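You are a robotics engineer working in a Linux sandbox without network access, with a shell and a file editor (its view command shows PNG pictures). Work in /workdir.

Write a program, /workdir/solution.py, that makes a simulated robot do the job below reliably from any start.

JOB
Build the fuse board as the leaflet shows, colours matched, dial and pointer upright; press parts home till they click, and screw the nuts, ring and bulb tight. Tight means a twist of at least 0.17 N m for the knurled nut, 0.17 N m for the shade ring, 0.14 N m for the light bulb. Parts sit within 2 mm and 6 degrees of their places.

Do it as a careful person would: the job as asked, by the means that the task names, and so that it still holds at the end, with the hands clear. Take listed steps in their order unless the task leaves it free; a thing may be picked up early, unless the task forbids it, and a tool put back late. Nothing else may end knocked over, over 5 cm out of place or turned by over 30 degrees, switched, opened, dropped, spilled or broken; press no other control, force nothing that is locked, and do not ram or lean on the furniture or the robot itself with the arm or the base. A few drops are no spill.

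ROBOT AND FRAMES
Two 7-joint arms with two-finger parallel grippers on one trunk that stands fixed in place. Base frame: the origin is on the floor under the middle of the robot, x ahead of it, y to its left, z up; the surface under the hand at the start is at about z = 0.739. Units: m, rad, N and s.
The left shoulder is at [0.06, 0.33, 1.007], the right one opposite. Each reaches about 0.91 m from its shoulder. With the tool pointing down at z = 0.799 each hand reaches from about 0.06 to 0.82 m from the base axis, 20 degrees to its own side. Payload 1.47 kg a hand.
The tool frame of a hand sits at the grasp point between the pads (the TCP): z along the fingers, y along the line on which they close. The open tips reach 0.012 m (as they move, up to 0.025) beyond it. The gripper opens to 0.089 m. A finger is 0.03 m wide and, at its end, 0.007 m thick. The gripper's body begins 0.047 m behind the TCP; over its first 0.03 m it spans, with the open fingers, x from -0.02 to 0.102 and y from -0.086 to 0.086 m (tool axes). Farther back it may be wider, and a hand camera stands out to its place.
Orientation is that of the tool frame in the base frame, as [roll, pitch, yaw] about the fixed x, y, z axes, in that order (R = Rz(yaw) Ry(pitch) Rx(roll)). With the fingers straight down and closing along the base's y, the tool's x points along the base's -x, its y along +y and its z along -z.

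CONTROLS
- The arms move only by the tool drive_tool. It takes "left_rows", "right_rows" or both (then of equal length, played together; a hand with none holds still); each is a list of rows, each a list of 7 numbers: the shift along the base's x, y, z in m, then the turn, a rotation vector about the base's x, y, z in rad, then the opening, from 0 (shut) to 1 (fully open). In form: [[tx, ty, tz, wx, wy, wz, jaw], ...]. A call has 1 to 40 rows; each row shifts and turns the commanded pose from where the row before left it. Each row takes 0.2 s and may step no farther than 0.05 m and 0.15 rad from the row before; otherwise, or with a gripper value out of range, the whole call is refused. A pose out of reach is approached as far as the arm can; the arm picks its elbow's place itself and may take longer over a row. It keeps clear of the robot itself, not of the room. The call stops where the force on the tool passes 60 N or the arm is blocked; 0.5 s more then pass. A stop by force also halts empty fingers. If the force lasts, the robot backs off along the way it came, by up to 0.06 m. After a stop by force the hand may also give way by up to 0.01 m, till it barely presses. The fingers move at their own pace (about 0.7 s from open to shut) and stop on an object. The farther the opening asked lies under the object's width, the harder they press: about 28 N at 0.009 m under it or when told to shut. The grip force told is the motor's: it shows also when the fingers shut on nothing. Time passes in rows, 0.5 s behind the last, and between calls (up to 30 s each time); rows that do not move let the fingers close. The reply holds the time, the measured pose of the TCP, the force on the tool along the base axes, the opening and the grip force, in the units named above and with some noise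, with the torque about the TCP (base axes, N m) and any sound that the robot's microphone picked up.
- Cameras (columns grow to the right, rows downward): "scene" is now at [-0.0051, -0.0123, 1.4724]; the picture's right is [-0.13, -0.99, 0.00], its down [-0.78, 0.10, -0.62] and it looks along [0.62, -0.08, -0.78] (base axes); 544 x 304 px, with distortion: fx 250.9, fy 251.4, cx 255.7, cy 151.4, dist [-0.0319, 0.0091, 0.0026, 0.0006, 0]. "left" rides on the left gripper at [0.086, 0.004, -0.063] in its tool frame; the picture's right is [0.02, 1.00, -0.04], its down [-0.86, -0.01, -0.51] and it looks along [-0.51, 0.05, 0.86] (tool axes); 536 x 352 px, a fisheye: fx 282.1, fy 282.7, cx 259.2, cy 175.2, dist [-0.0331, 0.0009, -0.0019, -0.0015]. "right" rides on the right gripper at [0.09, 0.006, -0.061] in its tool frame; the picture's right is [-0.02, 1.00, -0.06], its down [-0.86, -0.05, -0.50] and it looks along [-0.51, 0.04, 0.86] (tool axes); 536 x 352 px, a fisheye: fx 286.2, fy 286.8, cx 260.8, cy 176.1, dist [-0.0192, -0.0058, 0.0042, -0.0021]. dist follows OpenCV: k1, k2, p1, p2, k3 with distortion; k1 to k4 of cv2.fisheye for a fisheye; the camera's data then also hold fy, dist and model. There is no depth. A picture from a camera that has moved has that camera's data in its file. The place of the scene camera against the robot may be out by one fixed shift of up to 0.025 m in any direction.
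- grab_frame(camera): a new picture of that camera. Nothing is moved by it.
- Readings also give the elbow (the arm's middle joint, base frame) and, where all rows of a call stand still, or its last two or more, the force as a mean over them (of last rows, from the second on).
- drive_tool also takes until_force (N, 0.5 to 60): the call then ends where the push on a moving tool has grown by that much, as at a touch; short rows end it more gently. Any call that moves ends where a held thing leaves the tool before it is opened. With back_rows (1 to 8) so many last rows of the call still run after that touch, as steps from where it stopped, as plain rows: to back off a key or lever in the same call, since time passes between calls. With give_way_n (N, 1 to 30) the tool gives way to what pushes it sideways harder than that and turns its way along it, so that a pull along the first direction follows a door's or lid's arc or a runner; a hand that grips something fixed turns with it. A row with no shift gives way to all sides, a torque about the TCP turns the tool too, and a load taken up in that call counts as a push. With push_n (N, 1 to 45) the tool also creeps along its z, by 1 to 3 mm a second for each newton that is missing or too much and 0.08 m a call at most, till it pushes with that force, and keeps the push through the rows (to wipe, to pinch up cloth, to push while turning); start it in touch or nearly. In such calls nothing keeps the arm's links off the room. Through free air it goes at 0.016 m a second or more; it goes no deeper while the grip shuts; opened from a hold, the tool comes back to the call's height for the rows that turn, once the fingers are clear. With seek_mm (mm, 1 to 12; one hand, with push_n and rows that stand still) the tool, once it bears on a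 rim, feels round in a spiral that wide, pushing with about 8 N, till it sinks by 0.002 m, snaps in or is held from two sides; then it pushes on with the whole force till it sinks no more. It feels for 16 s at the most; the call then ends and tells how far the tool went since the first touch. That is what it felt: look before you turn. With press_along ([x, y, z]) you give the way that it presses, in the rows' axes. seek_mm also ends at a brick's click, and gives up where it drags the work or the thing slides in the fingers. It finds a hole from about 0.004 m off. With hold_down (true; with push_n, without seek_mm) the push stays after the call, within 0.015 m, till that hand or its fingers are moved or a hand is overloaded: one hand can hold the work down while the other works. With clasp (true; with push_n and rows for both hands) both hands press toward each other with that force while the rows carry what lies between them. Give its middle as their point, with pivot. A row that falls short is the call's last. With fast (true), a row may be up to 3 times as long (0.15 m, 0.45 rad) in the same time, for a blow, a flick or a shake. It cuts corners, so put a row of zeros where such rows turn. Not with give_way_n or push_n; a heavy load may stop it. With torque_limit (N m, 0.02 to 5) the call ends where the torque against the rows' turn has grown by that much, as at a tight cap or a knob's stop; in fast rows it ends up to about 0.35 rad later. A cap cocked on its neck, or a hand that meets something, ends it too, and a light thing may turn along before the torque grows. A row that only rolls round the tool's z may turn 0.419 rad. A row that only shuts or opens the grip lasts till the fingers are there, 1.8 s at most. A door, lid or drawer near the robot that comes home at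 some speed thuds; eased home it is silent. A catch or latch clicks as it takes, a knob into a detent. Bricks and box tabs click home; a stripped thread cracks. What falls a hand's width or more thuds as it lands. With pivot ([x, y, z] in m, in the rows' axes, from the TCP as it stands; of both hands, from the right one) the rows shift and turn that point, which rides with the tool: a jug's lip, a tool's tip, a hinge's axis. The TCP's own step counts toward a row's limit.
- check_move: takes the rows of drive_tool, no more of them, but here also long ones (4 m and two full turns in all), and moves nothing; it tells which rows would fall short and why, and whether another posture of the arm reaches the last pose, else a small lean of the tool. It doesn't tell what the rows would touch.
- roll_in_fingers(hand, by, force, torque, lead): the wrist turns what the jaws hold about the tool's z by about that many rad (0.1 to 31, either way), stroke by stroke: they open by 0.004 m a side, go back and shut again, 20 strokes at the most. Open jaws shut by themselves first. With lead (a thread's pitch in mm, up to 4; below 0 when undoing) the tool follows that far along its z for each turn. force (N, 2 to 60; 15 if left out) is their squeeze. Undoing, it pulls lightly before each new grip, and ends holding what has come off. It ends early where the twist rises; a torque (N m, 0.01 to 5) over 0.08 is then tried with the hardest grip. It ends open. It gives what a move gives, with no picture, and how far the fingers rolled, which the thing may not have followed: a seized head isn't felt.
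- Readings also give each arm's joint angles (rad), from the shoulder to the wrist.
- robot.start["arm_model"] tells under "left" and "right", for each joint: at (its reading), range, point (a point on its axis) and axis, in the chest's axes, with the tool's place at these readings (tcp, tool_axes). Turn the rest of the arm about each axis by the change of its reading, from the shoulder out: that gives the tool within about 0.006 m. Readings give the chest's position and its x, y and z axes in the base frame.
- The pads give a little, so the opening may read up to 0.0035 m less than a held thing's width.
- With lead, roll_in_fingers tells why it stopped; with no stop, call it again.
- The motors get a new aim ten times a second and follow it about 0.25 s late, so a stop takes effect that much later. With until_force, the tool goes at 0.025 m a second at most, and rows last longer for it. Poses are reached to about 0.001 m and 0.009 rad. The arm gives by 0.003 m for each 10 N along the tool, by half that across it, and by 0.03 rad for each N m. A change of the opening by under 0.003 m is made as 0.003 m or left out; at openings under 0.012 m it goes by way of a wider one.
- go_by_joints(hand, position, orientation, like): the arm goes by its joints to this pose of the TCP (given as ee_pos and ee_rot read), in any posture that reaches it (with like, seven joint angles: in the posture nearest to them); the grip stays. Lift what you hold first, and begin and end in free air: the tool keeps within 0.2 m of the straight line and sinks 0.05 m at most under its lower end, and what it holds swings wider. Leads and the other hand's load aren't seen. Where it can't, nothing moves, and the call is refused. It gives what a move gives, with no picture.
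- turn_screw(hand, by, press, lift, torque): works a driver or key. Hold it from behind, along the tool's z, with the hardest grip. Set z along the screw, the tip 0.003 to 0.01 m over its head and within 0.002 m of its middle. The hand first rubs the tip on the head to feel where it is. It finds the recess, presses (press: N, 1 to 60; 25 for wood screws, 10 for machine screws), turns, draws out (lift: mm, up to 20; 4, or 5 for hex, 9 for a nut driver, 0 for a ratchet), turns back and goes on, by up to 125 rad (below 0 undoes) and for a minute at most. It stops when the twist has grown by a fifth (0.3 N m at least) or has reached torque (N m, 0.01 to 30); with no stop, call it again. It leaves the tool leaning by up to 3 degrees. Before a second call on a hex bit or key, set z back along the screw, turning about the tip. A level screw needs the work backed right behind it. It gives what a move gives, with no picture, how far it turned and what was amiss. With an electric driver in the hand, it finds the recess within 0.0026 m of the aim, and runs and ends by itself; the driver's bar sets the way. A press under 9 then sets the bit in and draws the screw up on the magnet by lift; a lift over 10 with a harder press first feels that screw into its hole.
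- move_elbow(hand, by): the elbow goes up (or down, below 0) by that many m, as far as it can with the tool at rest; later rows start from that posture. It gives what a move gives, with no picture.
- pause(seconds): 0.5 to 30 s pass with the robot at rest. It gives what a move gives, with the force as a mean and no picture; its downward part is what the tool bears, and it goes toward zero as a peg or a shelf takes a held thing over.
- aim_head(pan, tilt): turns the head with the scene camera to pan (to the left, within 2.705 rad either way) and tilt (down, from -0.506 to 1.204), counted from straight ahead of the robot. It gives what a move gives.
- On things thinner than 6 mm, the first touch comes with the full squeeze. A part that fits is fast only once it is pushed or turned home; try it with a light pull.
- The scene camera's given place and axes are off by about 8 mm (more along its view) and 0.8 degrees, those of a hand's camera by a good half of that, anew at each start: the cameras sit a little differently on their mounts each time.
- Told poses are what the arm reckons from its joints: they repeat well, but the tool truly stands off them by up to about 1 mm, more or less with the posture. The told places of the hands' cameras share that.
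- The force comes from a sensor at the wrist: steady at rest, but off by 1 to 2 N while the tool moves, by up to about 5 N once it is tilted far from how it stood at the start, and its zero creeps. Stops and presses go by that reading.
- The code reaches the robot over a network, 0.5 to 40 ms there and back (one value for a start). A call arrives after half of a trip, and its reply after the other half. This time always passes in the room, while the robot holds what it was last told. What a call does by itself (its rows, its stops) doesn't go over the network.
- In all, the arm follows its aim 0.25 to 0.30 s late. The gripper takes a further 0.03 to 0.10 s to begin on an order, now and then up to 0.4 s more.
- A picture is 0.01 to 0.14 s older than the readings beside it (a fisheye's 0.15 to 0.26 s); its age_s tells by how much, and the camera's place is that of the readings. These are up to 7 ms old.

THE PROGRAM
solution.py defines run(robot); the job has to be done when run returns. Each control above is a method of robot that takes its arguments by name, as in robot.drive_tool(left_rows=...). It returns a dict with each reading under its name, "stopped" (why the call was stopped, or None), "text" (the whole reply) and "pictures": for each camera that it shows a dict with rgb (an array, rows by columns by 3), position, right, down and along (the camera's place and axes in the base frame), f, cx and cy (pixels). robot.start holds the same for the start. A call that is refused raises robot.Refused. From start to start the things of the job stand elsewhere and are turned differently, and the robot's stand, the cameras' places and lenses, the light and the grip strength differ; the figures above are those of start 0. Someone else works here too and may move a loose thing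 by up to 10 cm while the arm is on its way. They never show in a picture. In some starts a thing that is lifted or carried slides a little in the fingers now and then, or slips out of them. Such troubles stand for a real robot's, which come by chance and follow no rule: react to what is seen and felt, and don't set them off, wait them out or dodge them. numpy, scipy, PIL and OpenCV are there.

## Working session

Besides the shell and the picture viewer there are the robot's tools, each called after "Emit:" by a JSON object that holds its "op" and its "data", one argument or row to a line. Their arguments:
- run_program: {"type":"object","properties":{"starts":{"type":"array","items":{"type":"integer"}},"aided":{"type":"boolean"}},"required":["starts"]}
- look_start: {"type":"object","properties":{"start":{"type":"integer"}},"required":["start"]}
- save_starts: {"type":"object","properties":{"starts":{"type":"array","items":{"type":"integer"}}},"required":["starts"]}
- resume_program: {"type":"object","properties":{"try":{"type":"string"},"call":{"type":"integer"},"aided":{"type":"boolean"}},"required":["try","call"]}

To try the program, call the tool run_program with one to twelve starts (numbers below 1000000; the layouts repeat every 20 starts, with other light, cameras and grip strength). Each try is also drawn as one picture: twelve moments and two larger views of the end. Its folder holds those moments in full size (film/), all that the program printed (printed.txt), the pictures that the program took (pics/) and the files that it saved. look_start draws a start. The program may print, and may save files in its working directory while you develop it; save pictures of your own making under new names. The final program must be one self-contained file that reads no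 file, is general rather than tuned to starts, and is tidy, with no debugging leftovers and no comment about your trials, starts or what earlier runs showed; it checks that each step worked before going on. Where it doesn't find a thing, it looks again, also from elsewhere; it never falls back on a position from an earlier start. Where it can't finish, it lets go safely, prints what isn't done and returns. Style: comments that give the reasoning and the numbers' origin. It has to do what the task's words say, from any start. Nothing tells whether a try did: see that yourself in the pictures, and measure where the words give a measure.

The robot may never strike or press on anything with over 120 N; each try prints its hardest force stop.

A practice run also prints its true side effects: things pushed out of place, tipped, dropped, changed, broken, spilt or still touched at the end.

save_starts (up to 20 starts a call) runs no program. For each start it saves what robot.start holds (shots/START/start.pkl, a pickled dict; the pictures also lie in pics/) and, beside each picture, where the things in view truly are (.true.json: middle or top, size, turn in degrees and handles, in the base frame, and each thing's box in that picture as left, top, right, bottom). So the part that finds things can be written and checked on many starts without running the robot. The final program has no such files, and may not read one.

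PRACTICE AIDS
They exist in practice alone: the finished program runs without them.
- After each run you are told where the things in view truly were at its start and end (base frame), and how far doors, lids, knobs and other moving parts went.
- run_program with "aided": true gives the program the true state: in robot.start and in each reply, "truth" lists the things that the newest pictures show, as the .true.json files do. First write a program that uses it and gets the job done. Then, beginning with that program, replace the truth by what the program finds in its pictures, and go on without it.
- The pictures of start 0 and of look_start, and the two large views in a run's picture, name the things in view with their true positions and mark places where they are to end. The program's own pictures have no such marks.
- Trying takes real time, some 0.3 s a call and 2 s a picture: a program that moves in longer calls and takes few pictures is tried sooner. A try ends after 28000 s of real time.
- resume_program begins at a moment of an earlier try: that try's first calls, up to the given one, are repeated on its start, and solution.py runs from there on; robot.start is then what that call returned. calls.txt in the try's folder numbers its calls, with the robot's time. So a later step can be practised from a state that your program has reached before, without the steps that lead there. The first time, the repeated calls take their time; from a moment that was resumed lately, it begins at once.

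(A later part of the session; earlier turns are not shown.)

```bash
cd /workdir && cat src/g_kinds.py src/i_plan.py
```

```text
# ---------------------------------------------------------------------------------------------
# The kinds of parts: how each can lie, how it looks then, and how it can be held.

ROUND, HALF_TURN, ONE_WAY = 0, 2, 1      # symmetry about the upright axis
PIXEL = 1.5 * MM                         # of a template
BUSH, LAMP, KNOB, METER = 'cable bush', 'pilot lamp', 'selector knob', 'voltmeter'
BASE, CARRIER, BLOCK, LINK = 'fuse base', 'fuse carrier', 'neutral block', 'brass link'
NUT, HOLDER, RING, BULB, STAND = 'knurled nut', 'lamp holder', 'shade ring', 'light bulb', 'bulb stand'
STUDS = 'studs'


class Pinch:
    """All ways for the pads to close on a part along one axis, as tool poses in the part's frame."""

    def __init__(self, shape, axis, width, middle):
        cloud = np.vstack([shape.edges[:, :3], shape.skin[:, :3]])
        across = (cloud - middle) @ axis
        wider = cloud[np.abs(across) > width / 2 + 0.5 * MM]
        faces = [cloud[np.abs(across - side * width / 2) < 0.16 * MM] for side in (-1, 1)]
        x, tip = np.mgrid[-10:10.1:2.5, -12:16.1:1].reshape(2, -1, 1) * MM
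        down = X if axis[2] else -Z
        tools, costs, leans = [], [], []
        for number, (y, lean) in enumerate(itertools.product((axis, -axis), np.arange(0, 360, 7.5) * DEG)):
            frame = pose(middle, np.c_[cross(y, down), y, down]) @ turn(lean * Y)
            # How far the points reach in from the edges of a pad, which is 30 mm wide.
            foul, *holds = (np.minimum(15 * MM - np.abs(p[:, 0] - x), tip - p[:, 2]).max(1, initial=-1) / MM
                            for p in (apply(inverse(frame), points) for points in (wider, *faces)))
            hold = np.minimum(*holds)
            good = (hold > 3.5) & (foul < -1.2)
            shifts = np.tile(np.eye(4), (good.sum(), 1, 1))
            shifts[:, 0, 3:], shifts[:, 2, 3:] = x[good], tip[good] - fingertip(width)
            tools.append(frame @ shifts)
            costs.append(0.02 * (10 - hold[good]).clip(0) ** 2 + (12 * abs(x) + 6 * abs(tip - 4 * MM))[good, 0])
            leans.append(np.full(good.sum(), number))
        self.tools, self.costs, self.leans = map(np.concatenate, (tools, costs, leans))
        self.width = width


class Kind:
    def __init__(self, name, drawing, scale, symmetry, pinches, tips, lies=0):
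        """pinches: (axis, width, middle) of the places where the part can be held.

        tips: (axis, degrees) by which it can lie tipped over; lies: how it usually does.
        """
        self.name, self.shape, self.symmetry, self.lies = name, drawing.scaled(scale), symmetry, lies
        self.rests = [self.resting(turn(axis * angle * DEG)) for axis, angle in ((Z, 0), *tips)]
        self.pinches = [Pinch(self.shape, axis, width * scale * MM, middle * scale * MM)
                        for axis, width, middle in pinches]
        self.templates = {}

    def resting(self, T):
        """The part, turned as in T, on the plane z = 0 with its middle over the origin."""
        T = pose(-T[:3, :3] @ self.shape.middle, T[:3, :3])
        return nudged(T, -apply(T, self.shape.outer)[:, 2].min() * Z)

    def looks(self, rest, slant):
        """Poses and templates for an eye that leans by slant towards x.

        A template lists (layer, row, column) of 40 skin, 40 edge and 16 background samples.
        """
        if (rest, slant) not in self.templates:
            axes = turn(slant * Y)[:3, :3]
            eye = 0.28 * axes[:, 2] + AIM_HEIGHT * Z

            def flat(points):
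                p = (points - eye) @ axes
                return p[:, :2] * -0.28 / p[:, 2:] / PIXEL

            def evenly(weights):
                return np.searchsorted(np.cumsum(weights) / weights.sum(), np.arange(0.5, 40) / 40)

            steps = 2 * int(self.shape.radius / (2 * MM))
            yaws = np.arange(steps) * 2 * np.pi / steps
            if abs(self.rests[rest][2, 2]) > 0.99:
                yaws = yaws[:steps // self.symmetry if self.symmetry else 1]
            poses, templates = [turn(yaw * Z) @ self.rests[rest] for yaw in yaws], []
            for T in poses:
                skin, areas, paints = self.shape.skin_seen(apply(inverse(T), eye))
                points, strokes = self.shape.edges_seen(apply(inverse(T), eye))
                edges = flat(apply(T, points))
                ways = flat(apply(T, points + strokes)) - edges
                layers = EDGE_LAYER + np.round(np.arctan2(*ways.T) * 6 / np.pi) % 6
                templates.append(np.vstack([
                    np.c_[paints, flat(apply(T, skin))][evenly(areas)],
                    np.c_[layers, edges][evenly(np.linalg.norm(ways, axis=1))],
                    np.c_[np.full(16, GROUND), around(edges, 4 * MM / PIXEL)]]))
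            self.templates[rest, slant] = poses, np.round(templates).astype('i4')
        return self.templates[rest, slant]


def around(points, margin):
    """Sixteen points just outside the convex outline of these."""
    hull = cv2.convexHull((points[:, None] + margin * circle(8)[:, :2]).reshape(-1, 2).astype('f4'))[:, 0]
    hull = np.vstack([hull, hull[0]])
    along = np.r_[0, np.cumsum(np.linalg.norm(np.diff(hull, axis=0), axis=1))]
    return np.stack([np.interp(np.arange(16) / 16 * along[-1], along, c) for c in hull.T], 1)


def make_kinds(scale):
    side, over = (Y, 90), (Y, 180)
    return {name: Kind(name, drawing, scale, *rest) for name, drawing, *rest in (
        (BUSH, draw_bush(), ROUND, [(Y, 26.6, 16 * Z), (Z, 21.4, 10.7 * Z)], [side, (Y, 70), over]),
        (LAMP, draw_lamp(), ROUND, [(Y, 29, 23 * Z), (Y, 25.9, 30 * Z), (Z, 37.6, 18.8 * Z)],
         [(Y, 79), (Y, 102), over], 1),
        (KNOB, draw_knob(), ONE_WAY, [(X, 11, 13 * Z), (Y, 34, 2 * Y + 13 * Z), (Y, 36, Y + 8 * Z), (X, 34, 2 * Z)],
         [(Y, 121), (Y, -121), (X, 96), (X, -70), over]),
        (METER, draw_meter(), ONE_WAY, [(Y, 54, 26 * Z), (Y, 45, 10 * Z)], [side, (Y, 77), over]),
        (BASE, draw_base(), HALF_TURN, [(X, 32, 19 * Z), (Y, 78, 14 * Z), (Z, 28.2, 14.1 * Z)],
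         [side, over, (X, 90)]),
        (CARRIER, draw_carrier(), HALF_TURN, [(X, 18.4, 29 * Z), (Y, 63, 18.5 * Z), (Z, 39, 19.5 * Z)],
         [side, (Y, 76), (Y, 103), over], 1),
        (BLOCK, draw_block(), HALF_TURN, [(X, 26, 9 * Z), (Z, 18, 9 * Z)], [side]),
        (LINK, draw_link(), HALF_TURN, [(X, 16, 6 * Z), (Z, 11.8, 5.9 * Z)], [side, over]),
        (NUT, draw_nut(), ROUND, [(Y, 24.5, 11 * Z), (Z, 17.7, 8.85 * Z)], [side, over]),
        (HOLDER, draw_holder(), ROUND, [(Y, 32.1, 35 * Z), (Y, 54, 13 * Z)], [(Y, 110), (Y, 42), side, over]),
        (RING, draw_ring(), ROUND, [(Y, 42.5, 8 * Z)], [side]),
        (BULB, draw_bulb(), ROUND, [(Y, 44.9, 51 * Z), (Z, 73.1, 36.55 * Z)], [(Y, 78)], 1),
        (STAND, draw_stand(), HALF_TURN, [], []),
        (STUDS, draw_studs(), HALF_TURN, [(Y, 69.7, 15 * Z)], []))}


# ---------------------------------------------------------------------------------------------
# The leaflet's steps, and how to bring a part to its seat.

# In the drawings' millimetres. places: on the panel. home: height of the part's underside over the
# panel. entry: how far above home it meets the rim or the pegs. floor: how far above its underside
# the fingers must keep. top: its height. rim: how far from its middle a hollow part has its wall.
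# A screwed part has a pitch, and the twist (N m) that the job asks. Ring and bulb are let go some
# way above home: met by a stiff hand, their thread jerks the holder out of its clips.
Step = collections.namedtuple('Step', 'name places home entry floor top rim clicks pitch twist let_go',
                              defaults=(0, True, 0, 0, 0))
STEPS = (Step(BUSH, BUSHES_AT, -11.5, 11.5, 11.5, 21.4),
         Step(LAMP, [(x, LAMP_Y) for x in WAYS], -21, 21, 21, 38.8),
         Step(KNOB, [KNOB_AT], 0, 11.5, 0, 22),
         Step(METER, [METER_AT], -20, 20, 20, 33.2),
         Step(BASE, [(x, FUSE_Y) for x in WAYS], 0, 10, 0, 28.2, rim=13),
         Step(CARRIER, [(x, FUSE_Y) for x in WAYS], 12.2, 16, 16, 40),
         Step(BLOCK, [NEUTRAL_AT], 0, 29, 0, 18, clicks=False),
         Step(LINK, [NEUTRAL_AT], 18, 11, 0, 11.8, clicks=False),
         Step(NUT, STUDS_AT, 20.6, 8.4, 9, 17.7, clicks=False, pitch=1.75, twist=0.17),
         Step(HOLDER, [HOLDER_AT], -9, 9, 9, 47, rim=14.5),
         Step(RING, [HOLDER_AT], 9, 29, 1, 15.6, rim=19, clicks=False, pitch=3, twist=0.17, let_go=12),
         Step(BULB, [HOLDER_AT], 19, 19, 19, 73.3, clicks=False, pitch=3.6, twist=0.14, let_go=12))

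RISE = 0.08                 # the tool comes down from, and leaves to, this height
SLACK = 0.012               # the open fingers stand so much wider than the part
SPINS = hinge(2, np.arange(24) * 15 * DEG)

# The arm takes the part at the tool pose pick, with this opening, and lets it go at drop. held is
# the part's pose in the tool's frame; final tells whether it goes to its seat.
Move = collections.namedtuple('Move', 'cost arm pick drop held width opening final')
NO_MOVE = Move(np.inf, *[None] * 7)


class Part:
    def __init__(self, kind, tints, T):
        self.kind, self.tints = kind, tints
        self.rest_at(T)

    def rest_at(self, T, ground=None):
        """With a ground, the part sits in a seat without being fast; else it lies on a flat."""
        self.pose, self.seated = T, ground is not None
        self.ground = ground if self.seated else apply(T, self.kind.shape.outer)[:, 2].min()

    @property
    def spot(self):
        return np.r_[apply(self.pose, self.kind.shape.middle)[:2], self.ground]


class Stage:
    """Poses of a part that differ only in place and heading, and what each costs from there on.

    The fingers keep above ground, and open by slack. The tool leans by max_lean at most, at
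    lean_cost for each rad^2, and by max_roll sideways. A part that is brought here may be let go
    from as high as fall. The camera had best be near the focus.
    """

    def __init__(self, poses, ground, costs=0.0, max_lean=62 * DEG, lean_cost=0.8, max_roll=15 * DEG,
                 slack=SLACK, fall=0.0, focus=None):
        self.poses, self.ground, self.costs = poses, ground, costs + np.zeros(len(poses))
        self.max_lean, self.lean_cost, self.max_roll = max_lean, lean_cost, max_roll
        self.slack, self.fall, self.focus = slack, fall, focus


class Planner:
    """Works back from the seat: upright on the bench, before that on its side, before that as it lies.

    A part is set down on the way if it has to be turned up, handed to the other arm or held anew.
    Costs count in such extra moves; jitter blurs them, so that a retry goes another way.
    """

    def __init__(self, arms, bench, kind, jitter=0.0):
        self.arms, self.bench, self.kind = arms, bench, kind
        self.twins = SPINS if kind.symmetry == ROUND or kind.name == METER else SPINS[::24 // kind.symmetry]
        self.whim = jitter * np.random.default_rng(int(100 * jitter)).normal(size=(3, 4)) * (0.2, 0.2, 0.2, 1)

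    def grips(self, pinch, start, end):
        """For each lean, the best grip that suits both stages, its cost, and the fall that it needs."""
        good, costs = np.ones(len(pinch.tools), bool), pinch.costs
        points = np.vstack([finger_points(pinch.width + SLACK), BODY_POINTS])
        margins = np.where(np.arange(-len(points), 0) < -len(BODY_POINTS), 1.8 * MM, 14 * MM)
        for stage, allowed in ((start, 0), (end, end.fall)):
            up, falls = stage.poses[0][2] @ pinch.tools, np.zeros(len(good))
            lean = np.arccos(-up[:, 2].clip(-1, 1))
            good &= (lean < stage.max_lean) & (np.abs(up[:, 1]) < np.sin(stage.max_roll))
            falls[good] = (stage.ground + margins - up[good, :3] @ points.T - up[good, 3:]).max(1).clip(0)
            good &= falls <= allowed
            costs = costs + stage.lean_cost * lean ** 2 + 2 * np.abs(up[:, 1]) + 200 * falls
        order = np.flatnonzero(good)[np.argsort(costs[good])]
        chosen = order[np.unique(pinch.leans[order], return_index=True)[1]]
        return pinch.tools[chosen], costs[chosen], falls[chosen]

    def efforts(self, arm, stage, grips, width, falls=0.0):
        """What it costs the arm to have each grip (rows) on each of the stage's poses (columns)."""
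        tools = stage.poses @ grips[:, None]
        tools[..., 2, 3] += np.reshape(falls, (-1, 1))
        tools = tools.reshape(-1, 4, 4)
        costs, opening = np.tile(stage.costs, len(grips)), min(FULL_GAP, width + stage.slack)
        flange = tools[:, :3, 3] - WRIST_TO_TCP[2] * tools[:, :3, 2]
        free = np.isfinite(costs) & (np.linalg.norm(flange - SHOULDER[arm.side], axis=1) < 0.725)
        free[free] = self.bench.hand_room(tools[free], opening) > 0.5 * MM
        tools, costs[~free] = tools[free], np.inf
        joints = arm.postures(tools, RISE)
        # Better a roomy place, a bent elbow, a wrist bent forwards, and a short way.
        costs[free] += (0.25 * (self.bench.hand_room(tools, opening, 1) < 0)
                        + 2 * (1.1 - joints[:, 3]).clip(0) ** 2 + (np.abs(joints[:, 6]) - 2.5).clip(0)
                        + 0.5 * (0.6 - joints[:, 5]).clip(0, 0.6) + 0.7 * (joints[:, 5] < 0)
                        + 0.04 * np.abs(joints - arm.joints).max(1) + np.abs((tools[:, :3] * self.whim).sum((1, 2))))
        if stage.focus is not None:
            costs[free] += 1.5 * np.linalg.norm(((tools @ arm.camera)[:, :3, 3] - stage.focus)[:, :2], axis=1)
        return np.nan_to_num(costs, nan=np.inf, posinf=np.inf).reshape(len(grips), -1)

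    def moves(self, start, end, paired=False):
        """The cheapest move from each of one stage's poses to the next stage; if paired, to the same number."""
        best = [NO_MOVE] * len(start.poses)
        for pinch in self.kind.pinches:
            grips, costs, falls = self.grips(pinch, start, end)
            for arm in self.arms if len(grips) and pinch.width < FULL_GAP - 4 * MM else ():
                taking = self.efforts(arm, start, grips, pinch.width) + costs[:, None]
                usable = np.flatnonzero(np.isfinite(taking).any(1))
                usable = usable[np.argsort(taking[usable].min(1))[:16]]
                if not len(usable):
                    continue
                leaving = self.efforts(arm, end, grips[usable], pinch.width, falls[usable])
                ends = np.arange(len(start.poses))[None] % len(end.poses) if paired else leaving.argmin(1)[:, None]
                totals = taking[usable] + np.take_along_axis(leaving, ends, 1)
                for i, k in enumerate(totals.argmin(0)):
                    if totals[k, i] < best[i].cost:
                        grip, goal = grips[usable[k]], end.poses[np.broadcast_to(ends, totals.shape)[k, i]]
                        best[i] = Move(totals[k, i], arm, start.poses[i] @ grip, raised(goal @ grip, falls[usable[k]]),
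                                       inverse(grip), pinch.width, min(FULL_GAP, pinch.width + start.slack),
                                       end.focus is not None)
        return best

    def on_bench(self, rest, **limits):
        spots = np.array([pose(at) for at in self.bench.free_spots(self.kind.shape.radius)])
        spins = SPINS if self.kind.name == METER else SPINS[::2]
        return Stage((spots[:, None] @ spins @ rest).reshape(-1, 4, 4), self.bench.top, **limits)

    def take(self, part, end, best=NO_MOVE):
        """The cheapest move of the part to a stage, if it beats the best so far."""
        poses = pose(part.spot) @ SPINS @ pose(-part.spot) @ part.pose
        period = 24 // len(self.twins) if abs(part.pose[2, 2]) > 0.98 else 24
        askew = np.abs((np.arange(24) + period // 2) % period - period // 2) * 15
        square = np.where(askew == 0, 0, np.inf)
        starts = [Stage(poses, part.ground, square), Stage(poses, part.ground, square + 0.7, slack=SLACK / 2)]
        if end.focus is None and not part.seated:
            # Wide open fingers can also take a part askew: it turns as they close. That extends the reach.
            starts.append(Stage(poses, part.ground, np.where(askew <= 45, 1 + askew / 30, np.inf), slack=0.055))
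        for start in starts:
            if best.cost > start.costs.min() + end.costs.min():
                best = min(best, *self.moves(start, end, self.dial_matters(end)), key=lambda move: move.cost)
        return best

    def dial_matters(self, end):
        """The voltmeter can be taken from any side, but has to arrive with its dial upright."""
        return self.kind.name == METER and end.focus is not None

    def in_seat(self, seat, board):
        # Nuts and ring are turned as they are held. The bulb can't stand on the bench, so it is
        # set into the holder with the tool leaning, and held anew there.
        leaning = (85 * DEG, 0.3) if self.kind.name == BULB else (3 * DEG, 0) if seat.step.pitch else (35 * DEG, 4)
        home = board @ seat.pose
        return Stage(home @ self.twins, home[2, 3] + seat.floor, 0, *leaning, slack=SLACK / 2, focus=board[:3, 3])

    def suits(self, stage):
        return any(move.arm for move in self.moves(stage, stage))

    def next_move(self, part, stage):
        kind, upright = self.kind, part.pose[2, 2] > 0.98
        best = self.take(part, stage) if not part.seated and (upright or kind.name == BULB) else NO_MOVE
        rests = kind.rests[1:2] if kind.name == BULB else kind.rests[:1] if upright else kind.rests[:2]
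        if not upright and all(part.pose[2, :3] @ rest[2, :3] < 0.99 for rest in rests):
            rests = rests + [kind.resting(part.pose)]
        for rest in rests:
            if best.cost < stage.costs.min() + (1.5 if upright else 2.2):
                break
            later, stage = stage, self.on_bench(rest, fall=0.007)
            stage.costs = 1 + np.array([move.cost for move in self.moves(stage, later, self.dial_matters(later))])
            best = self.take(part, stage, best)
        if not (best.arm or upright):
            return self.topple(part)
        if best.arm and kind.name == METER and upright:
            return best._replace(held=inverse(best.pick) @ part.pose)
        return best

    def topple(self, part):
        """What can't be turned up neatly is tilted that way as far as the hand can, and let go low."""
        axis = unit(cross(part.pose[:3, 2] + 0.05 * part.pose[:3, 0], Z))
        if self.kind.symmetry == HALF_TURN:
            axis = part.pose[:3, 1] * np.copysign(1, axis @ part.pose[:3, 1])
        for angle in (100, 80, 55):
            rest = self.kind.resting(turn(axis * angle * DEG) @ part.pose)
            if (move := self.take(part, self.on_bench(rest, max_roll=58 * DEG, fall=0.025))).arm:
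                break
        return move
```

```bash
cd /workdir && cat dev/raw.py dev/dev_log.py dev/only.py dev/build.py dev/sum.py dev/ed.py dev/replay.py; cat dev/*.sh; cat solution.py
```

```text
import numpy as np
PLAIN = ('clock', 'left_', 'right_', 'chest', 'head pan', 'left joints', 'right joints', 'stops so far', 'stopped', 'hardest press')
class H:
    def __init__(s,robot,side,jaw): s.r,s.side,s.jaw=robot,side,jaw; s.show('start',robot.start)
    def show(s,tag,rep):
        s.rep=rep; n=s.side; s.p=np.array(rep[n+'_ee_pos'])*1000; s.F=np.array(rep[n+'_ft_force']); s.text=rep.get('text','')
        print('%.1f'%rep['clock'],tag,s.p.round(1).tolist(),'yaw %.2f'%rep[n+'_ee_rot'][2],'F',rep[n+'_ft_force'],'T',rep[n+'_torque'],'g%.1f/%.0f'%(rep[n+'_finger_gap']*1000,rep[n+'_grasp_force']),(rep.get('stopped') or '')[:60],*[l for l in s.text.split('\n') if not l.startswith(PLAIN)],flush=True); return rep
    def d(s,x=0,y=0,z=0,wz=0,gap=None,n=1,**k):
        if gap is not None: s.jaw=gap/89
        return s.show('d%s%s'%([round(float(v),2) for v in (x,y,z,wz)],k or ''),s.r.drive_tool(**{s.side+'_rows':[[x/1000/n,y/1000/n,z/1000/n,0,0,wz/n,s.jaw]]*n},**k))
    def roll(s,**k):
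        s.show('roll%s'%k,s.r.roll_in_fingers(hand=s.side,**k)); s.jaw=s.rep[s.side+'_finger_gap']/.089; return s.rep


import pickle, time, os
np.set_printoptions(precision=4, suppress=True, linewidth=200)
PLAIN = ('clock', 'left_', 'right_', 'chest', 'head pan', 'left joints', 'right joints', 'stops so far', 'stopped in row', 'hardest press')
T0 = time.time()
NPIC = [0]
def say(*a):
    print('   ', *a, flush=True)
SCENE = []
def log_call(arm, rep, control, k):
    arm.reply = rep
    extra = [l for l in rep['text'].split('\n') if not l.startswith(PLAIN)]
    opts = {a: b for a, b in k.items() if a not in ('left_rows', 'right_rows', 'hand', 'position', 'orientation', 'like')}
    rows = k.get(arm.side + '_rows')
    if rows: opts['d'] = (np.array(rows)[:, :3].sum(0) / MM).round(1).tolist()
    if 'like' in k and np.abs(arm.joints - k['like']).max() > 0.1: opts['DQ'] = (arm.joints - k['like']).round(2).tolist()
    stop = (rep['stopped'] or '').split(';')[0].replace('the force on the tool changed by as much as was asked', 'FORCE')
    print('%6.1f' % rep['clock'], arm.side[0], control[:5], *['%s=%s' % o for o in opts.items()], (arm.tool[:3, 3] / MM).round(1).tolist(), 'F', rep[arm.side + '_ft_force'],
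          'g%.1f' % (arm.gap / MM), stop, *extra, flush=True)
def log_picture(arm, reply):
    with open('log.pkl', 'ab') as f:
        pickle.dump((arm.side, reply, arm.reply, arm.camera_error), f)
    say('picture', NPIC[0], 'real %.0f cpu %.0f' % (time.time() - T0, time.process_time())); NPIC[0] += 1
    arm.truth = reply.get('truth', [])
    TRUTH[:] = arm.truth
TRUTH = []
def check(view, kind, T):
    p = apply(T, kind.shape.middle)
    c = [t for t in TRUTH if kind.name in t['name']]
    if not c: return ''
    t = min(c, key=lambda t: np.linalg.norm(p - t['centre']))
    d = (t['centre'] - p)
    return 'TRUE-est(tool) %s tilt %s yaw %s/%.0f' % ((d @ view.tool[:3, :3] / MM).round(1), t['tilt'], t['yaw'], np.arctan2(T[1, 0], T[0, 0]) / DEG)
import zlib, glob
ONLY = ()
class Recorder:
    def __init__(s, robot): s.robot, s.start, s.Refused, s.clock, s.n = robot, robot.start, robot.Refused, robot.start['clock'], 0
    def put(s, *item):
        with open('tape.pkl', 'ab') as f: pickle.dump(item, f)
    def __getattr__(s, control):
        def call(**k):
            s.n += 1
            try: rep = getattr(s.robot, control)(**k)
            except s.Refused as e:
                s.put(control, k, str(e)); raise
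            s.clock = rep.get('clock', s.clock)
            s.put(control, k, NPIC[0] if control == 'grab_frame' else {a: b for a, b in rep.items() if a not in ('pictures', 'truth')})
            return rep
        return call
ARM_KEYS = 'jaw clicks camera_error parked camera tool joints gap force torque stopped'.split()
def state_of(job):
    s, b = job.scene, job.bench
    return dict(clear=zlib.compress(b.clear.tobytes()), bench={k: getattr(b, k) for k in ('top', 'wall', 'wood')}, panel=s.finder.panel,
                scene={k: v for k, v in vars(s).items() if k not in ('bench', 'finder', 'arms', 'parts', 'seats', 'doubts', 'built', 'kinds', 'done')},
                seats=[(t.step.name, t.pose, t.colour) for t in s.seats], doubts=[(k.name, p) for k, p in s.doubts],
                parts=[dict(vars(p), kind=p.kind.name) for p in s.parts], arms=[{k: getattr(a, k) for k in ARM_KEYS} for a in s.arms],
                job={k: v for k, v in vars(job).items() if k not in ('scene', 'bench')}, chance=CHANCE.bit_generator.state)
def job_of(d, robot, start):
    real, robot.start = robot.start, start
    s = Scene(robot); robot.start = real; b = s.bench; job = Job(s)
    b.clear = np.frombuffer(zlib.decompress(d['clear']), 'f4').reshape(MAP_SIZE).copy(); vars(b).update(d['bench']); s.finder.panel = d['panel']
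    vars(s).update(d['scene']); vars(job).update(d['job']); CHANCE.bit_generator.state = d['chance']
    s.kinds, s.built = make_kinds(s.scale), draw_board().scaled(s.scale)
    for t in [Seat(step, place, s.scale) for step in STEPS for place in step.places]:
        m = [c for n, T, c in d['seats'] if n == t.step.name and np.allclose(T[:2], t.pose[:2], atol=2e-3)]
        if m: t.colour = m[0]; s.seats.append(t)
        elif not ONLY or t.step.name in ONLY: s.built.join(s.kinds[t.step.name].shape, t.pose); s.done.append(t)
    s.doubts = [(s.kinds[n], p) for n, p in d['doubts']]
    for p in d['parts']:
        s.parts.append(Part(s.kinds[p['kind']], p['tints'], p['pose'])); vars(s.parts[-1]).update(p, kind=s.kinds[p['kind']])
    for a, v in zip(s.arms, d['arms']): vars(a).update(v)
    s.furnish()
    return job
_advance = Job.advance
def advance(job, step):
    r = job.scene.arms[0].robot
    if isinstance(r, Recorder): r.put('state', (r.n, r.clock, step.name), state_of(job))
    say('@ call', r.n)
    return _advance(job, step)
Job.advance = advance
def readlog(path):
    out = []
    with open(path, 'rb') as f:
        while True:
            try: out.append(pickle.load(f))
            except (EOFError, pickle.UnpicklingError): return out
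def resumed(robot):
    for path in sorted(glob.glob('/workdir/runs/*/tape.pkl'))[::-1]:
        for item in readlog(path):
            if item[0] == 'state' and abs(item[1][1] - robot.start['clock']) < 2 and all(
                    np.allclose(a['tool'][:3, 3], robot.start[n + '_ee_pos'], atol=1e-3) for n, a in zip(SHOULDER, item[2]['arms'])):
                job = job_of(item[2], robot, pickle.load(open('/workdir/shots/0/start.pkl', 'rb'))); SCENE.append(job.scene)
                try: job.build(); print('The fuse board is built.')
                except Trouble as e: print('Stopped:', e)
                return
    print('NO STATE')
_run = run
def run(robot):
    import traceback
    try:
        (resumed if robot.start['clock'] > 0 else _run)(Recorder(robot))
        sc = SCENE[0]; v = sc.overlook(sc.board[:3, 3], 0.25); say('FINAL picture', NPIC[0] - 1)
        for t in TRUTH:
            b = [t for t in TRUTH if t['name'] == 'fuse board'][0]
            B = pose((*b['centre'][:2], b['foot_top_z'][0])) @ turn(b['yaw'] * DEG * Z)
            say('END', t['name'], (apply(inverse(B), t['centre']) / MM / sc.scale).round(1), 'yaw', (t['yaw'] - b['yaw'] + 180) % 360 - 180, 'tilt', t['tilt'])
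    except Exception: print(traceback.format_exc())
    print('\n' * 2500)

ONLY = (METER, BASE, HOLDER, RING, BULB)
_build = Job.build
def _only(self):
    self.scene.seats = [s for s in self.scene.seats if s.step.name in ONLY]
    _build(self)
Job.build = _only
STEPS = STEPS[-3:] + STEPS[:-3]
import sys,glob
# build.py final | build.py dev [extra files] | build.py only letters extra
mode=sys.argv[1]
files=sorted(glob.glob('/workdir/src/[a-z]_*.py')); extra=sys.argv[2:]
if mode=='only': files=[f for f in files if f.split('/')[-1][0] in extra[0]]; extra=extra[1:]
s=''.join(open(f).read() for f in files+extra)
if mode=='final': s=''.join(l for l in s.splitlines(True) if not l.rstrip().endswith('# DEV'))
compile(s,'solution.py','exec')
open('/workdir/solution.py','w').write(s); print(len(s.splitlines()),'lines')
import sys,glob,re,collections
# sum.py RUN [starts]: troubles and the end of each try
for d in sorted(glob.glob('/workdir/runs/%s_start*'%sys.argv[1]), key=lambda d:int(d.split('start')[1].split('_')[0])):
    if len(sys.argv)>2 and d.split('start')[1] not in sys.argv[2:]: continue
    L=[l.strip() for l in open(d+'/printed.txt') if l.strip()]
    t=0; out=[]; 
    for l in L:
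        m=re.match(r'(\d+)\.\d [lr] ',l)
        if m: t=int(m.group(1))
        if 'trying again' in l or l.startswith(('Stopped','Not done','The fuse','SHIFT','REFUSED','Traceback','PUSHED','board found again')) or re.match(r'\w*Error',l):
            s=l.replace('; trying again','').replace('it ','')[:14 if l.startswith('REFUSED') else 11 if l.startswith('board f') else 60]
            if out and out[-1][1]==s: out[-1][2]+=1
            else: out.append([t,s,1])
        if m and 'heard' in l and ('pop' in l or 'thud' in l or 'crack' in l): out.append([t,l[l.index('heard')+7:][:28],1])
    print('##',d.split('/')[-1],'; '.join('%d %s%s'%(a,b,' x%d'%c if c>1 else '') for a,b,c in out))
def sub(f,*pairs):
    f='/workdir/'+f; s=open(f).read()
    for a,b in zip(pairs[::2],pairs[1::2]):
        assert s.count(a)==1,(s.count(a),a)
        s=s.replace(a,b)
    open(f,'w').write(s)
def between(f,a,b,new):
    f='/workdir/'+f; s=open(f).read(); assert s.count(a)==1,(s.count(a),a); i=s.index(a); j=s.index(b,i+1) if b else len(s)
    open(f,'w').write(s[:i]+new+s[j:])
# exec this; job=restore('018_start2', time) ; job.advance(job.step) replays from the tape
exec(open('/workdir/dev/load.py').read()); exec(compile(open('/workdir/dev/dev_log.py').read(),'dev_log','exec'))
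def log_picture(arm, reply): TRUTH[:]=reply.get('truth',[]); say('picture',arm.robot.pic)
class Diverged(Exception): pass
class Tape:
    class Refused(Exception): pass
    def __init__(s,run,items,n): s.run,s.items,s.start,s.pics,s.n=run,[i for i in items if i[0]!='state'],None,None,n
    def __getattr__(s,control):
        def call(**k):
            c,kk,rep=s.items.pop(0); s.n+=1
            if c!=control: raise Diverged((c,control))
            if isinstance(rep,str): raise s.Refused(rep)
            if c=='grab_frame':
                s.pics=s.pics or readlog(f'/workdir/runs/{s.run}/log.pkl'); s.pic=rep; return s.pics[rep][1]
            return rep
        return call
def restore(run,t):
    items=readlog(f'/workdir/runs/{run}/tape.pkl'); i=[i for i,x in enumerate(items) if x[0]=='state' and x[1][1]<=t][-1]
    job=job_of(items[i][2],Tape(run,items[i:],items[i][1][0]),pickle.load(open('/workdir/shots/0/start.pkl','rb')))
    print('restored',items[i][1]); return job,[s for s in STEPS if s.name==items[i][1][2]][0]
# cx.sh run pattern before after [nth]
grep -v '^$' /workdir/runs/$1/printed.txt | sed 's/until_force=4/uf/; s/, / /g; s/ real .*//; s/stopped in row \([0-9]*\) ([a-z]* hand):/row\1/; s/d=\[0.0 0.0 0.0\]//; s/^ *//' > /tmp/cx.txt
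n=$(grep -nE "$2" /tmp/cx.txt | sed -n "${5:-1}p" | cut -d: -f1); sed -n "$((n-$3)),$((n+$4))p" /tmp/cx.txt | cut -c1-230; echo ---
cd /workdir; python3 dev/inv.py 0 1 2 3 4 5 6 7 8 9 > v/o1 & python3 dev/inv.py 10 11 12 13 14 15 16 17 18 19 > v/o2; wait; cat v/o1 v/o2
python3 -c "
exec(open('/workdir/dev/load.py').read())
sheet([i for s in range(20) for i in pickle.load(open(f'/workdir/cache/inv{s}.pkl','rb'))[0]],21)"
# lg.sh run_start : the sayings only
grep -v '^$' /workdir/runs/$1/printed.txt | grep -vE '^ *[0-9]+\.[0-9] [lr] |picture [0-9]' | sed 's/^ *//' | cut -c1-210
grep -v '^$' /workdir/runs/$(ls /workdir/runs | tail -1)/printed.txt | sed 's/, / /g; s/\.0\b//g; s/^[0-9.]* //; s/stopped in row//; s/fingers rolled/rolled/' | cut -c1-${1:-150}
import numpy as np
PLAIN = ('clock', 'left_', 'right_', 'chest', 'head pan', 'left joints', 'right joints', 'stops so far', 'stopped', 'hardest press')
class H:
    def __init__(s,robot,side,jaw): s.r,s.side,s.jaw=robot,side,jaw; s.show('start',robot.start)
    def show(s,tag,rep):
        s.rep=rep; n=s.side; s.p=np.array(rep[n+'_ee_pos'])*1000; s.F=np.array(rep[n+'_ft_force']); s.text=rep.get('text','')
        print('%.1f'%rep['clock'],tag,s.p.round(1).tolist(),'yaw %.2f'%rep[n+'_ee_rot'][2],'F',rep[n+'_ft_force'],'T',rep[n+'_torque'],'g%.1f/%.0f'%(rep[n+'_finger_gap']*1000,rep[n+'_grasp_force']),(rep.get('stopped') or '')[:60],*[l for l in s.text.split('\n') if not l.startswith(PLAIN)],flush=True); return rep
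    def d(s,x=0,y=0,z=0,wz=0,gap=None,n=1,**k):
        if gap is not None: s.jaw=gap/89
        return s.show('d%s%s'%([round(float(v),2) for v in (x,y,z,wz)],k or ''),s.r.drive_tool(**{s.side+'_rows':[[x/1000/n,y/1000/n,z/1000/n,0,0,wz/n,s.jaw]]*n},**k))
    def roll(s,**k):
        s.show('roll%s'%k,s.r.roll_in_fingers(hand=s.side,**k)); s.jaw=s.rep[s.side+'_finger_gap']/.089; return s.rep
def run(robot):
    h=H(robot,'left',54.8/89); show=h.show
    def quiet(tag,rep):
        h.rep=rep; h.p=np.array(rep['left_ee_pos'])*1000; h.F=np.array(rep['left_ft_force']); h.text=rep['text']; return rep
    h.show=quiet
    W=lambda: np.r_[h.F,h.rep['left_torque']]
    def M(tag=''):
        w=W()-zero; m=w[3:]+np.cross([0,0,.088],w[:3]); print(tag,h.p.round(1).tolist(),'F',w[:3].round(1).tolist(),'M',m.round(2).tolist(),'g%.1f'%(h.rep['left_finger_gap']*1000),*[l for l in h.text.split('\n') if l.startswith('heard')]); return np.r_[m[1]/.088*.35,-m[0]/.088*.35,.3*w[2]],m[2]
    done=False
    for stroke in range(4):
        h.d(wz=2.4 if stroke==0 else 4.8,n=12); h.d(n=4); zero=W(); print(h.rep['left_joint angles'])
        for g in (44.5,43.5):
            h.d(gap=g); s,_=M('g'); h.d(*s*1.3,gap=48)
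        h.d(gap=0); s,_=M('shut')
        for i in range(12):
            h.d(*(s-[0,0,.23]),wz=-.4,n=2); s,t=M()
            if t>.15: done=True; break
        h.d(gap=50)
        if done: break
    h.d(n=4); zero=W(); h.d(gap=0)
    for i in range(14):
        h.d(x=.35); M('side')
        if 'pop' in h.text: break
    h.d(gap=50); M()
    print('\n'*2500)
```

```bash
cd /workdir && grep -n "def draw_holder" -A 45 src/b_shapes.py; cat src/a_head.py | head -100; sh dev/o.sh | head -80
```

```text
255:def draw_holder():
256-    s = Shape().turned([(17, 0), (17, 9)], WHITE).turned([(27, 9), (27, 17.2), (26.3, 18)], WHITE)
257-    return s.turned([(16.1, 18), (16, 47)], WHITE).hole((0, 0, 47), 13.7)
258-
259-
260-def draw_ring():
261-    return Shape(2).turned([(21.2, 0), (21.3, 15.6)], BROWN).bore(16.7, 15.6, BROWN)
262-
263-
264-def draw_bulb():
265-    globe = [(22.6 * np.cos(a), 51 + 22.6 * np.sin(a)) for a in np.arange(-20, 90, 14) * DEG]
266-    s = Shape().turned([(9.2, 0), (12.7, 2.4), (12.7, 19)], STEEL)
267-    return s.turned([(13, 19), (14.3, 25)], WHITE).turned([(14.3, 25), *globe], WHITE)
268-
269-
270-def draw_stand():
271-    return Shape().box(52, 52, 0, 19, TIMBER, 1.5).hole((0, 0, 19), 13.5, paint=BLACK)
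272-
273-
274-def draw_studs():
275-    profile = [(2.85, 0), (2.85, 27.5)]
276-    return Shape(2).turned(profile, BRASS, (0, -32)).turned(profile, BRASS, (0, 32))
"""Builds the fuse board from the loose parts on the bench.

Lengths are metres, except in the drawings of the parts: those are millimetres of a kit whose
board is 330 mm long. A kit differs from it by one common factor, which is measured on the board.
"""
import collections
import contextlib
import itertools

import cv2
import numpy as np
from scipy import ndimage
from scipy.spatial.transform import Rotation

cv2.setNumThreads(1)

MM = 0.001
DEG = np.pi / 180
X, Y, Z = np.eye(3)
CHANCE = np.random.default_rng(0)       # varies a retry


class Trouble(Exception):
    """A step did not work out; the caller looks again and retries."""


# ---------------------------------------------------------------------------------------------
# Poses are 4 x 4 matrices.

def unit(v):
    return v / (np.linalg.norm(v, axis=-1, keepdims=True) + 1e-12)


def dot(a, b):
    return np.einsum('...i,...i->...', a, b)


def cross(a, b):
    return a[..., [1, 2, 0]] * b[..., [2, 0, 1]] - a[..., [2, 0, 1]] * b[..., [1, 2, 0]]


def wrap(angle):
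    return (angle + np.pi) % (2 * np.pi) - np.pi


def pose(at=(0, 0, 0), axes=np.eye(3)):
    T = np.eye(4)
    T[:3, :3], T[:3, 3] = axes, at
    return T


def turn(vector):
    return pose(axes=cv2.Rodrigues(np.array(vector, float))[0])


def turn_of(T):
    return Rotation.from_matrix(T[:3, :3]).as_rotvec()


def inverse(T):
    return pose(-T[:3, :3].T @ T[:3, 3], T[:3, :3].T)


def apply(T, points):
    return np.asarray(points) @ T[:3, :3].T + T[:3, 3]


def nudged(T, shift=(0, 0, 0), spin=(0, 0, 0)):
    """T shifted along, and turned in place about, the outer frame's axes."""
    return pose(T[:3, 3] + shift, turn(spin)[:3, :3] @ T[:3, :3])


def distance(A, B):
    return np.linalg.norm(A[:3, 3] - B[:3, 3])


def angle_between(a, b):
    return np.arccos(np.clip(dot(unit(a), unit(b)), -1, 1))


def swing(a, b):
    """The shortest turn that takes direction a to direction b."""
    return unit(cross(a, b)) * angle_between(a, b)


def circle(n):
    a = np.arange(n) * 2 * np.pi / n
    return np.stack([np.cos(a), np.sin(a), 0 * a], 1)


def spread(a, b, step):
    """The middles of equal pieces of the line from a to b, each at most one step long."""
    a, b = np.array(a, float), np.array(b, float)
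    n = max(1, int(np.ceil(np.linalg.norm(b - a) / step)))
    return a + np.multiply.outer((np.arange(n) + 0.5) / n, b - a)
start [558.5 203.5 862.2] yaw -0.03 F [-0.4 -0.1 0.9] T [0 -0.03 -0.02] g54.5/0 
[1.367 0.756 -1.318 1.96 0.826 1.119 2.066]
g [558.1 203.3 862.7] F [-0.1 0.1 0.1] M [-0.01 -0.04 -0.01] g44.5
g [558.5 203.3 862.9] F [0.7 0.7 0] M [-0.05 0.04 -0.02] g43.5
shut [558.9 203.7 863.2] F [-0.3 0.4 2.5] M [-0.07 0.02 0.02] g42.5
[559.2 203.9 863] F [0.3 0.6 0.2] M [-0.1 0.02 0] g42.5
[559.4 204 862.7] F [0.6 0.2 -0.1] M [-0.06 0.11 -0.01] g42.5
[559.6 203.8 862.5] F [0.4 0.4 0.1] M [-0.07 0.05 -0.01] g42.5
[559.7 204.2 862.3] F [0.4 -1.1 -0.2] M [0.12 0.13 0.01] g42.5
[559.9 204 862.1] F [0.5 -0.6 -0.3] M [0.01 0.05 -0.01] g42.5
[559.9 203.8 861.8] F [0.2 -0.4 -0.1] M [-0.03 0.02 0] g42.5
[559.8 203.9 861.6] F [1.1 -2.6 -0.1] M [0.23 0.09 0] g42.5
[559.9 203.7 861.4] F [-0.3 -0.9 0.1] M [0.04 -0.02 0] g42.5
[559.9 203.5 861.1] F [-3 -0.3 0.9] M [0.01 -0.25 0.02] g42.5
[559.4 203.4 860.9] F [-0.7 -0.1 -0.2] M [-0.05 -0.08 0] g42.5
[558.9 203.4 862.2] F [0.6 -0.5 0.4] M [0.1 0.04 -0.01] g42.5 heard: pop
[559.1 203.1 862] F [-0.3 0 2.4] M [-0.02 0 -0.01] g42.5
[1.354 0.747 -1.304 1.957 0.819 1.115 2.073]
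g [559 203.3 861.5] F [0.1 0 0.1] M [0 0.02 0] g44.5
g [559.1 203.3 861.5] F [0.1 -0.1 0.1] M [0.03 0.02 0] g43.2
shut [559.3 203.3 861.6] F [0 0 2.6] M [-0.01 0.04 0] g42.8
[559.6 203 861.7] F [-0.6 -0.1 0.7] M [-0.02 0.05 0.01] g42.8
[559.2 203.2 861.7] F [-0.9 0.4 0.5] M [0.01 -0.02 0] g42.8
[559.3 203.5 861.6] F [-1.7 0.3 0.4] M [0.06 0.07 0.01] g42.8
[559.5 203.4 861.4] F [-2 1.7 -0.1] M [0.05 0.02 0.02] g42.8
[559.6 203.7 861.1] F [-2.4 2.1 0.6] M [0.05 0.02 0.02] g42.8
[560.1 203.6 861] F [-1.3 3.5 0.1] M [-0.03 0.01 0.02] g42.8
[560.3 203.4 861] F [-1 2.6 0.1] M [0.06 0.02 0.01] g42.8
[560.2 203.1 860.9] F [-0.5 3.3 0.5] M [-0.06 -0 0] g42.8
[560.1 202.9 861] F [0.6 1.5 0] M [-0.01 0 -0.01] g42.8
[560.1 202.6 861] F [0.1 -0.1 0.4] M [-0.01 0.09 0] g42.8
[560.1 202.8 860.9] F [-0.2 0.2 0.5] M [-0.01 0 -0.01] g42.8
[559.8 202.8 860.9] F [0 0.1 0.4] M [-0.01 0 -0.01] g42.8
[1.353 0.747 -1.299 1.957 0.819 1.107 2.075]
g [560.1 202.6 860.8] F [0 0.1 0.1] M [-0.01 -0.01 0] g44.5
g [560.1 202.6 860.8] F [0 0 -0.1] M [0.01 -0.01 0] g43.5
shut [560.2 202.6 860.9] F [-0.2 0.1 2.4] M [-0.03 -0.03 0] g42.8
[559.7 202.5 860.9] F [-0.2 -0.2 0.5] M [-0.01 -0.04 0.01] g42.8
[559.6 202.2 861] F [0.2 -0.1 0.4] M [-0 0.07 0] g42.8
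[559.5 202.3 860.8] F [-2.5 -0.5 0.8] M [-0.01 -0.03 0.02] g42.8
[559.1 203 860.7] F [-2.7 -0.2 0.9] M [-0.02 -0.03 0.02] g42.8
[559 203.4 860.6] F [-1.9 1.2 0.4] M [-0.03 -0.04 0.01] g42.8
[559.2 203.1 860.7] F [-1 1.6 0.1] M [-0 -0.04 0.02] g42.8
[559.3 203.6 860.4] F [-0.6 3 0.5] M [-0.07 -0.09 0.02] g42.8
[559.3 203.8 860.4] F [-0.1 3.1 0.1] M [-0.04 -0.01 0.02] g42.8
[559.3 203.6 860.3] F [0.9 2 1.7] M [-0.06 -0.02 0] g42.8
[559 203.8 860.4] F [1.8 1.6 0.2] M [0.01 -0.04 0.01] g42.8
[559.1 203.4 860.5] F [2.5 0.9 0] M [-0.02 -0.04 0] g42.8
[558.9 203.1 860.4] F [2.5 1 1.4] M [-0.05 0.01 0.01] g42.8
[1.36 0.754 -1.306 1.962 0.824 1.11 2.07]
g [558.6 203.7 859.9] F [0.1 0.1 0.1] M [-0.02 0.02 0] g44.5
g [558.6 203.7 859.9] F [0.1 0.1 0] M [-0.03 0.02 0] g43.5
shut [558.6 203.7 860] F [0.1 0.1 0] M [-0.03 0.02 0] g42.8
[558.8 203.9 860] F [0.4 0.4 0.1] M [-0.08 0.05 -0.01] g42.8
[558.6 204 859.9] F [1.1 0.9 0.1] M [-0.05 0.03 0.01] g42.8
[559.1 204 859.9] F [0.4 0.1 2.2] M [0 0.12 0] g42.8
[559 204 859.9] F [0.7 0.2 0.3] M [-0.02 0.03 -0.01] g42.8
[559.1 203.8 859.9] F [0.7 0.3 0.2] M [-0.08 0.03 0] g42.8
[560.1 204.2 859.9] F [0.2 -0.2 1.8] M [-0.03 0.02 0.01] g42.8
[559.8 204.6 860] F [1 -1.6 0] M [-0.02 0.04 0.01] g42.8
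[559.8 204.4 860] F [0.5 -1.6 0] M [-0.02 0.04 0] g42.8
[560.2 204.4 859.9] F [0.5 -0.4 0.5] M [-0.04 0.02 0] g42.8
[560.1 204.6 859.8] F [0.6 -1.2 0.1] M [-0.02 0.01 0.01] g42.8
[560.2 204.3 859.6] F [-0.4 -1.6 1.7] M [-0.02 -0.07 0.01] g42.8
[560 204.3 859.5] F [0.6 -2.6 0.1] M [-0.03 -0.04 0.01] g42.8
side [559.7 205.3 859.6] F [0 0 0.1] M [0.01 0 0] g42.5
side [560.4 205.2 859.4] F [-0.6 -0.3 0.2] M [0.02 0.03 0.01] g42.5
side [560.4 205.2 859.4] F [-0.8 -0.4 0.2] M [0.05 0.02 0.01] g42.5
side [560.5 205.3 859.4] F [-0.7 -0.2 0.1] M [0.02 0.02 0.01] g42.5
side [560.9 205.3 859.4] F [-2.1 -0.3 0.6] M [0.02 0.01 0.01] g42.5
side [561.1 205.4 859.6] F [-2 -0.3 0.4] M [0.03 -0.01 0.01] g42.5
side [561.1 205.4 859.6] F [-1.8 -0.1 0.3] M [0.02 0 0.01] g42.5
side [561.4 205.2 859.6] F [-2.8 0.9 0.6] M [-0.02 0 0.01] g42.5
side [561.6 205.4 859.6] F [-2.7 0.2 0.6] M [-0.01 0.01 0] g42.5
side [561.7 205.7 859.5] F [-2.7 0.3 0.5] M [-0.01 -0.02 0.01] g42.5
side [562.2 205.6 859.6] F [-3.1 1.1 0.3] M [0.02 -0.02 0.03] g42.5
side [562.5 205.9 859.7] F [-4.5 1.1 1.7] M [0.01 -0.04 0.02] g42.5
side [562.6 206 859.7] F [-4.3 1.2 1.5] M [0.02 -0.04 0.01] g42.5
side [562.7 206.1 859.7] F [-4.2 1.2 1.4] M [0.02 -0.02 0] g42.5
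[562.8 206.1 859.7] F [0.2 -0.1 0.1] M [0.01 0.04 0.01] g50.5
```

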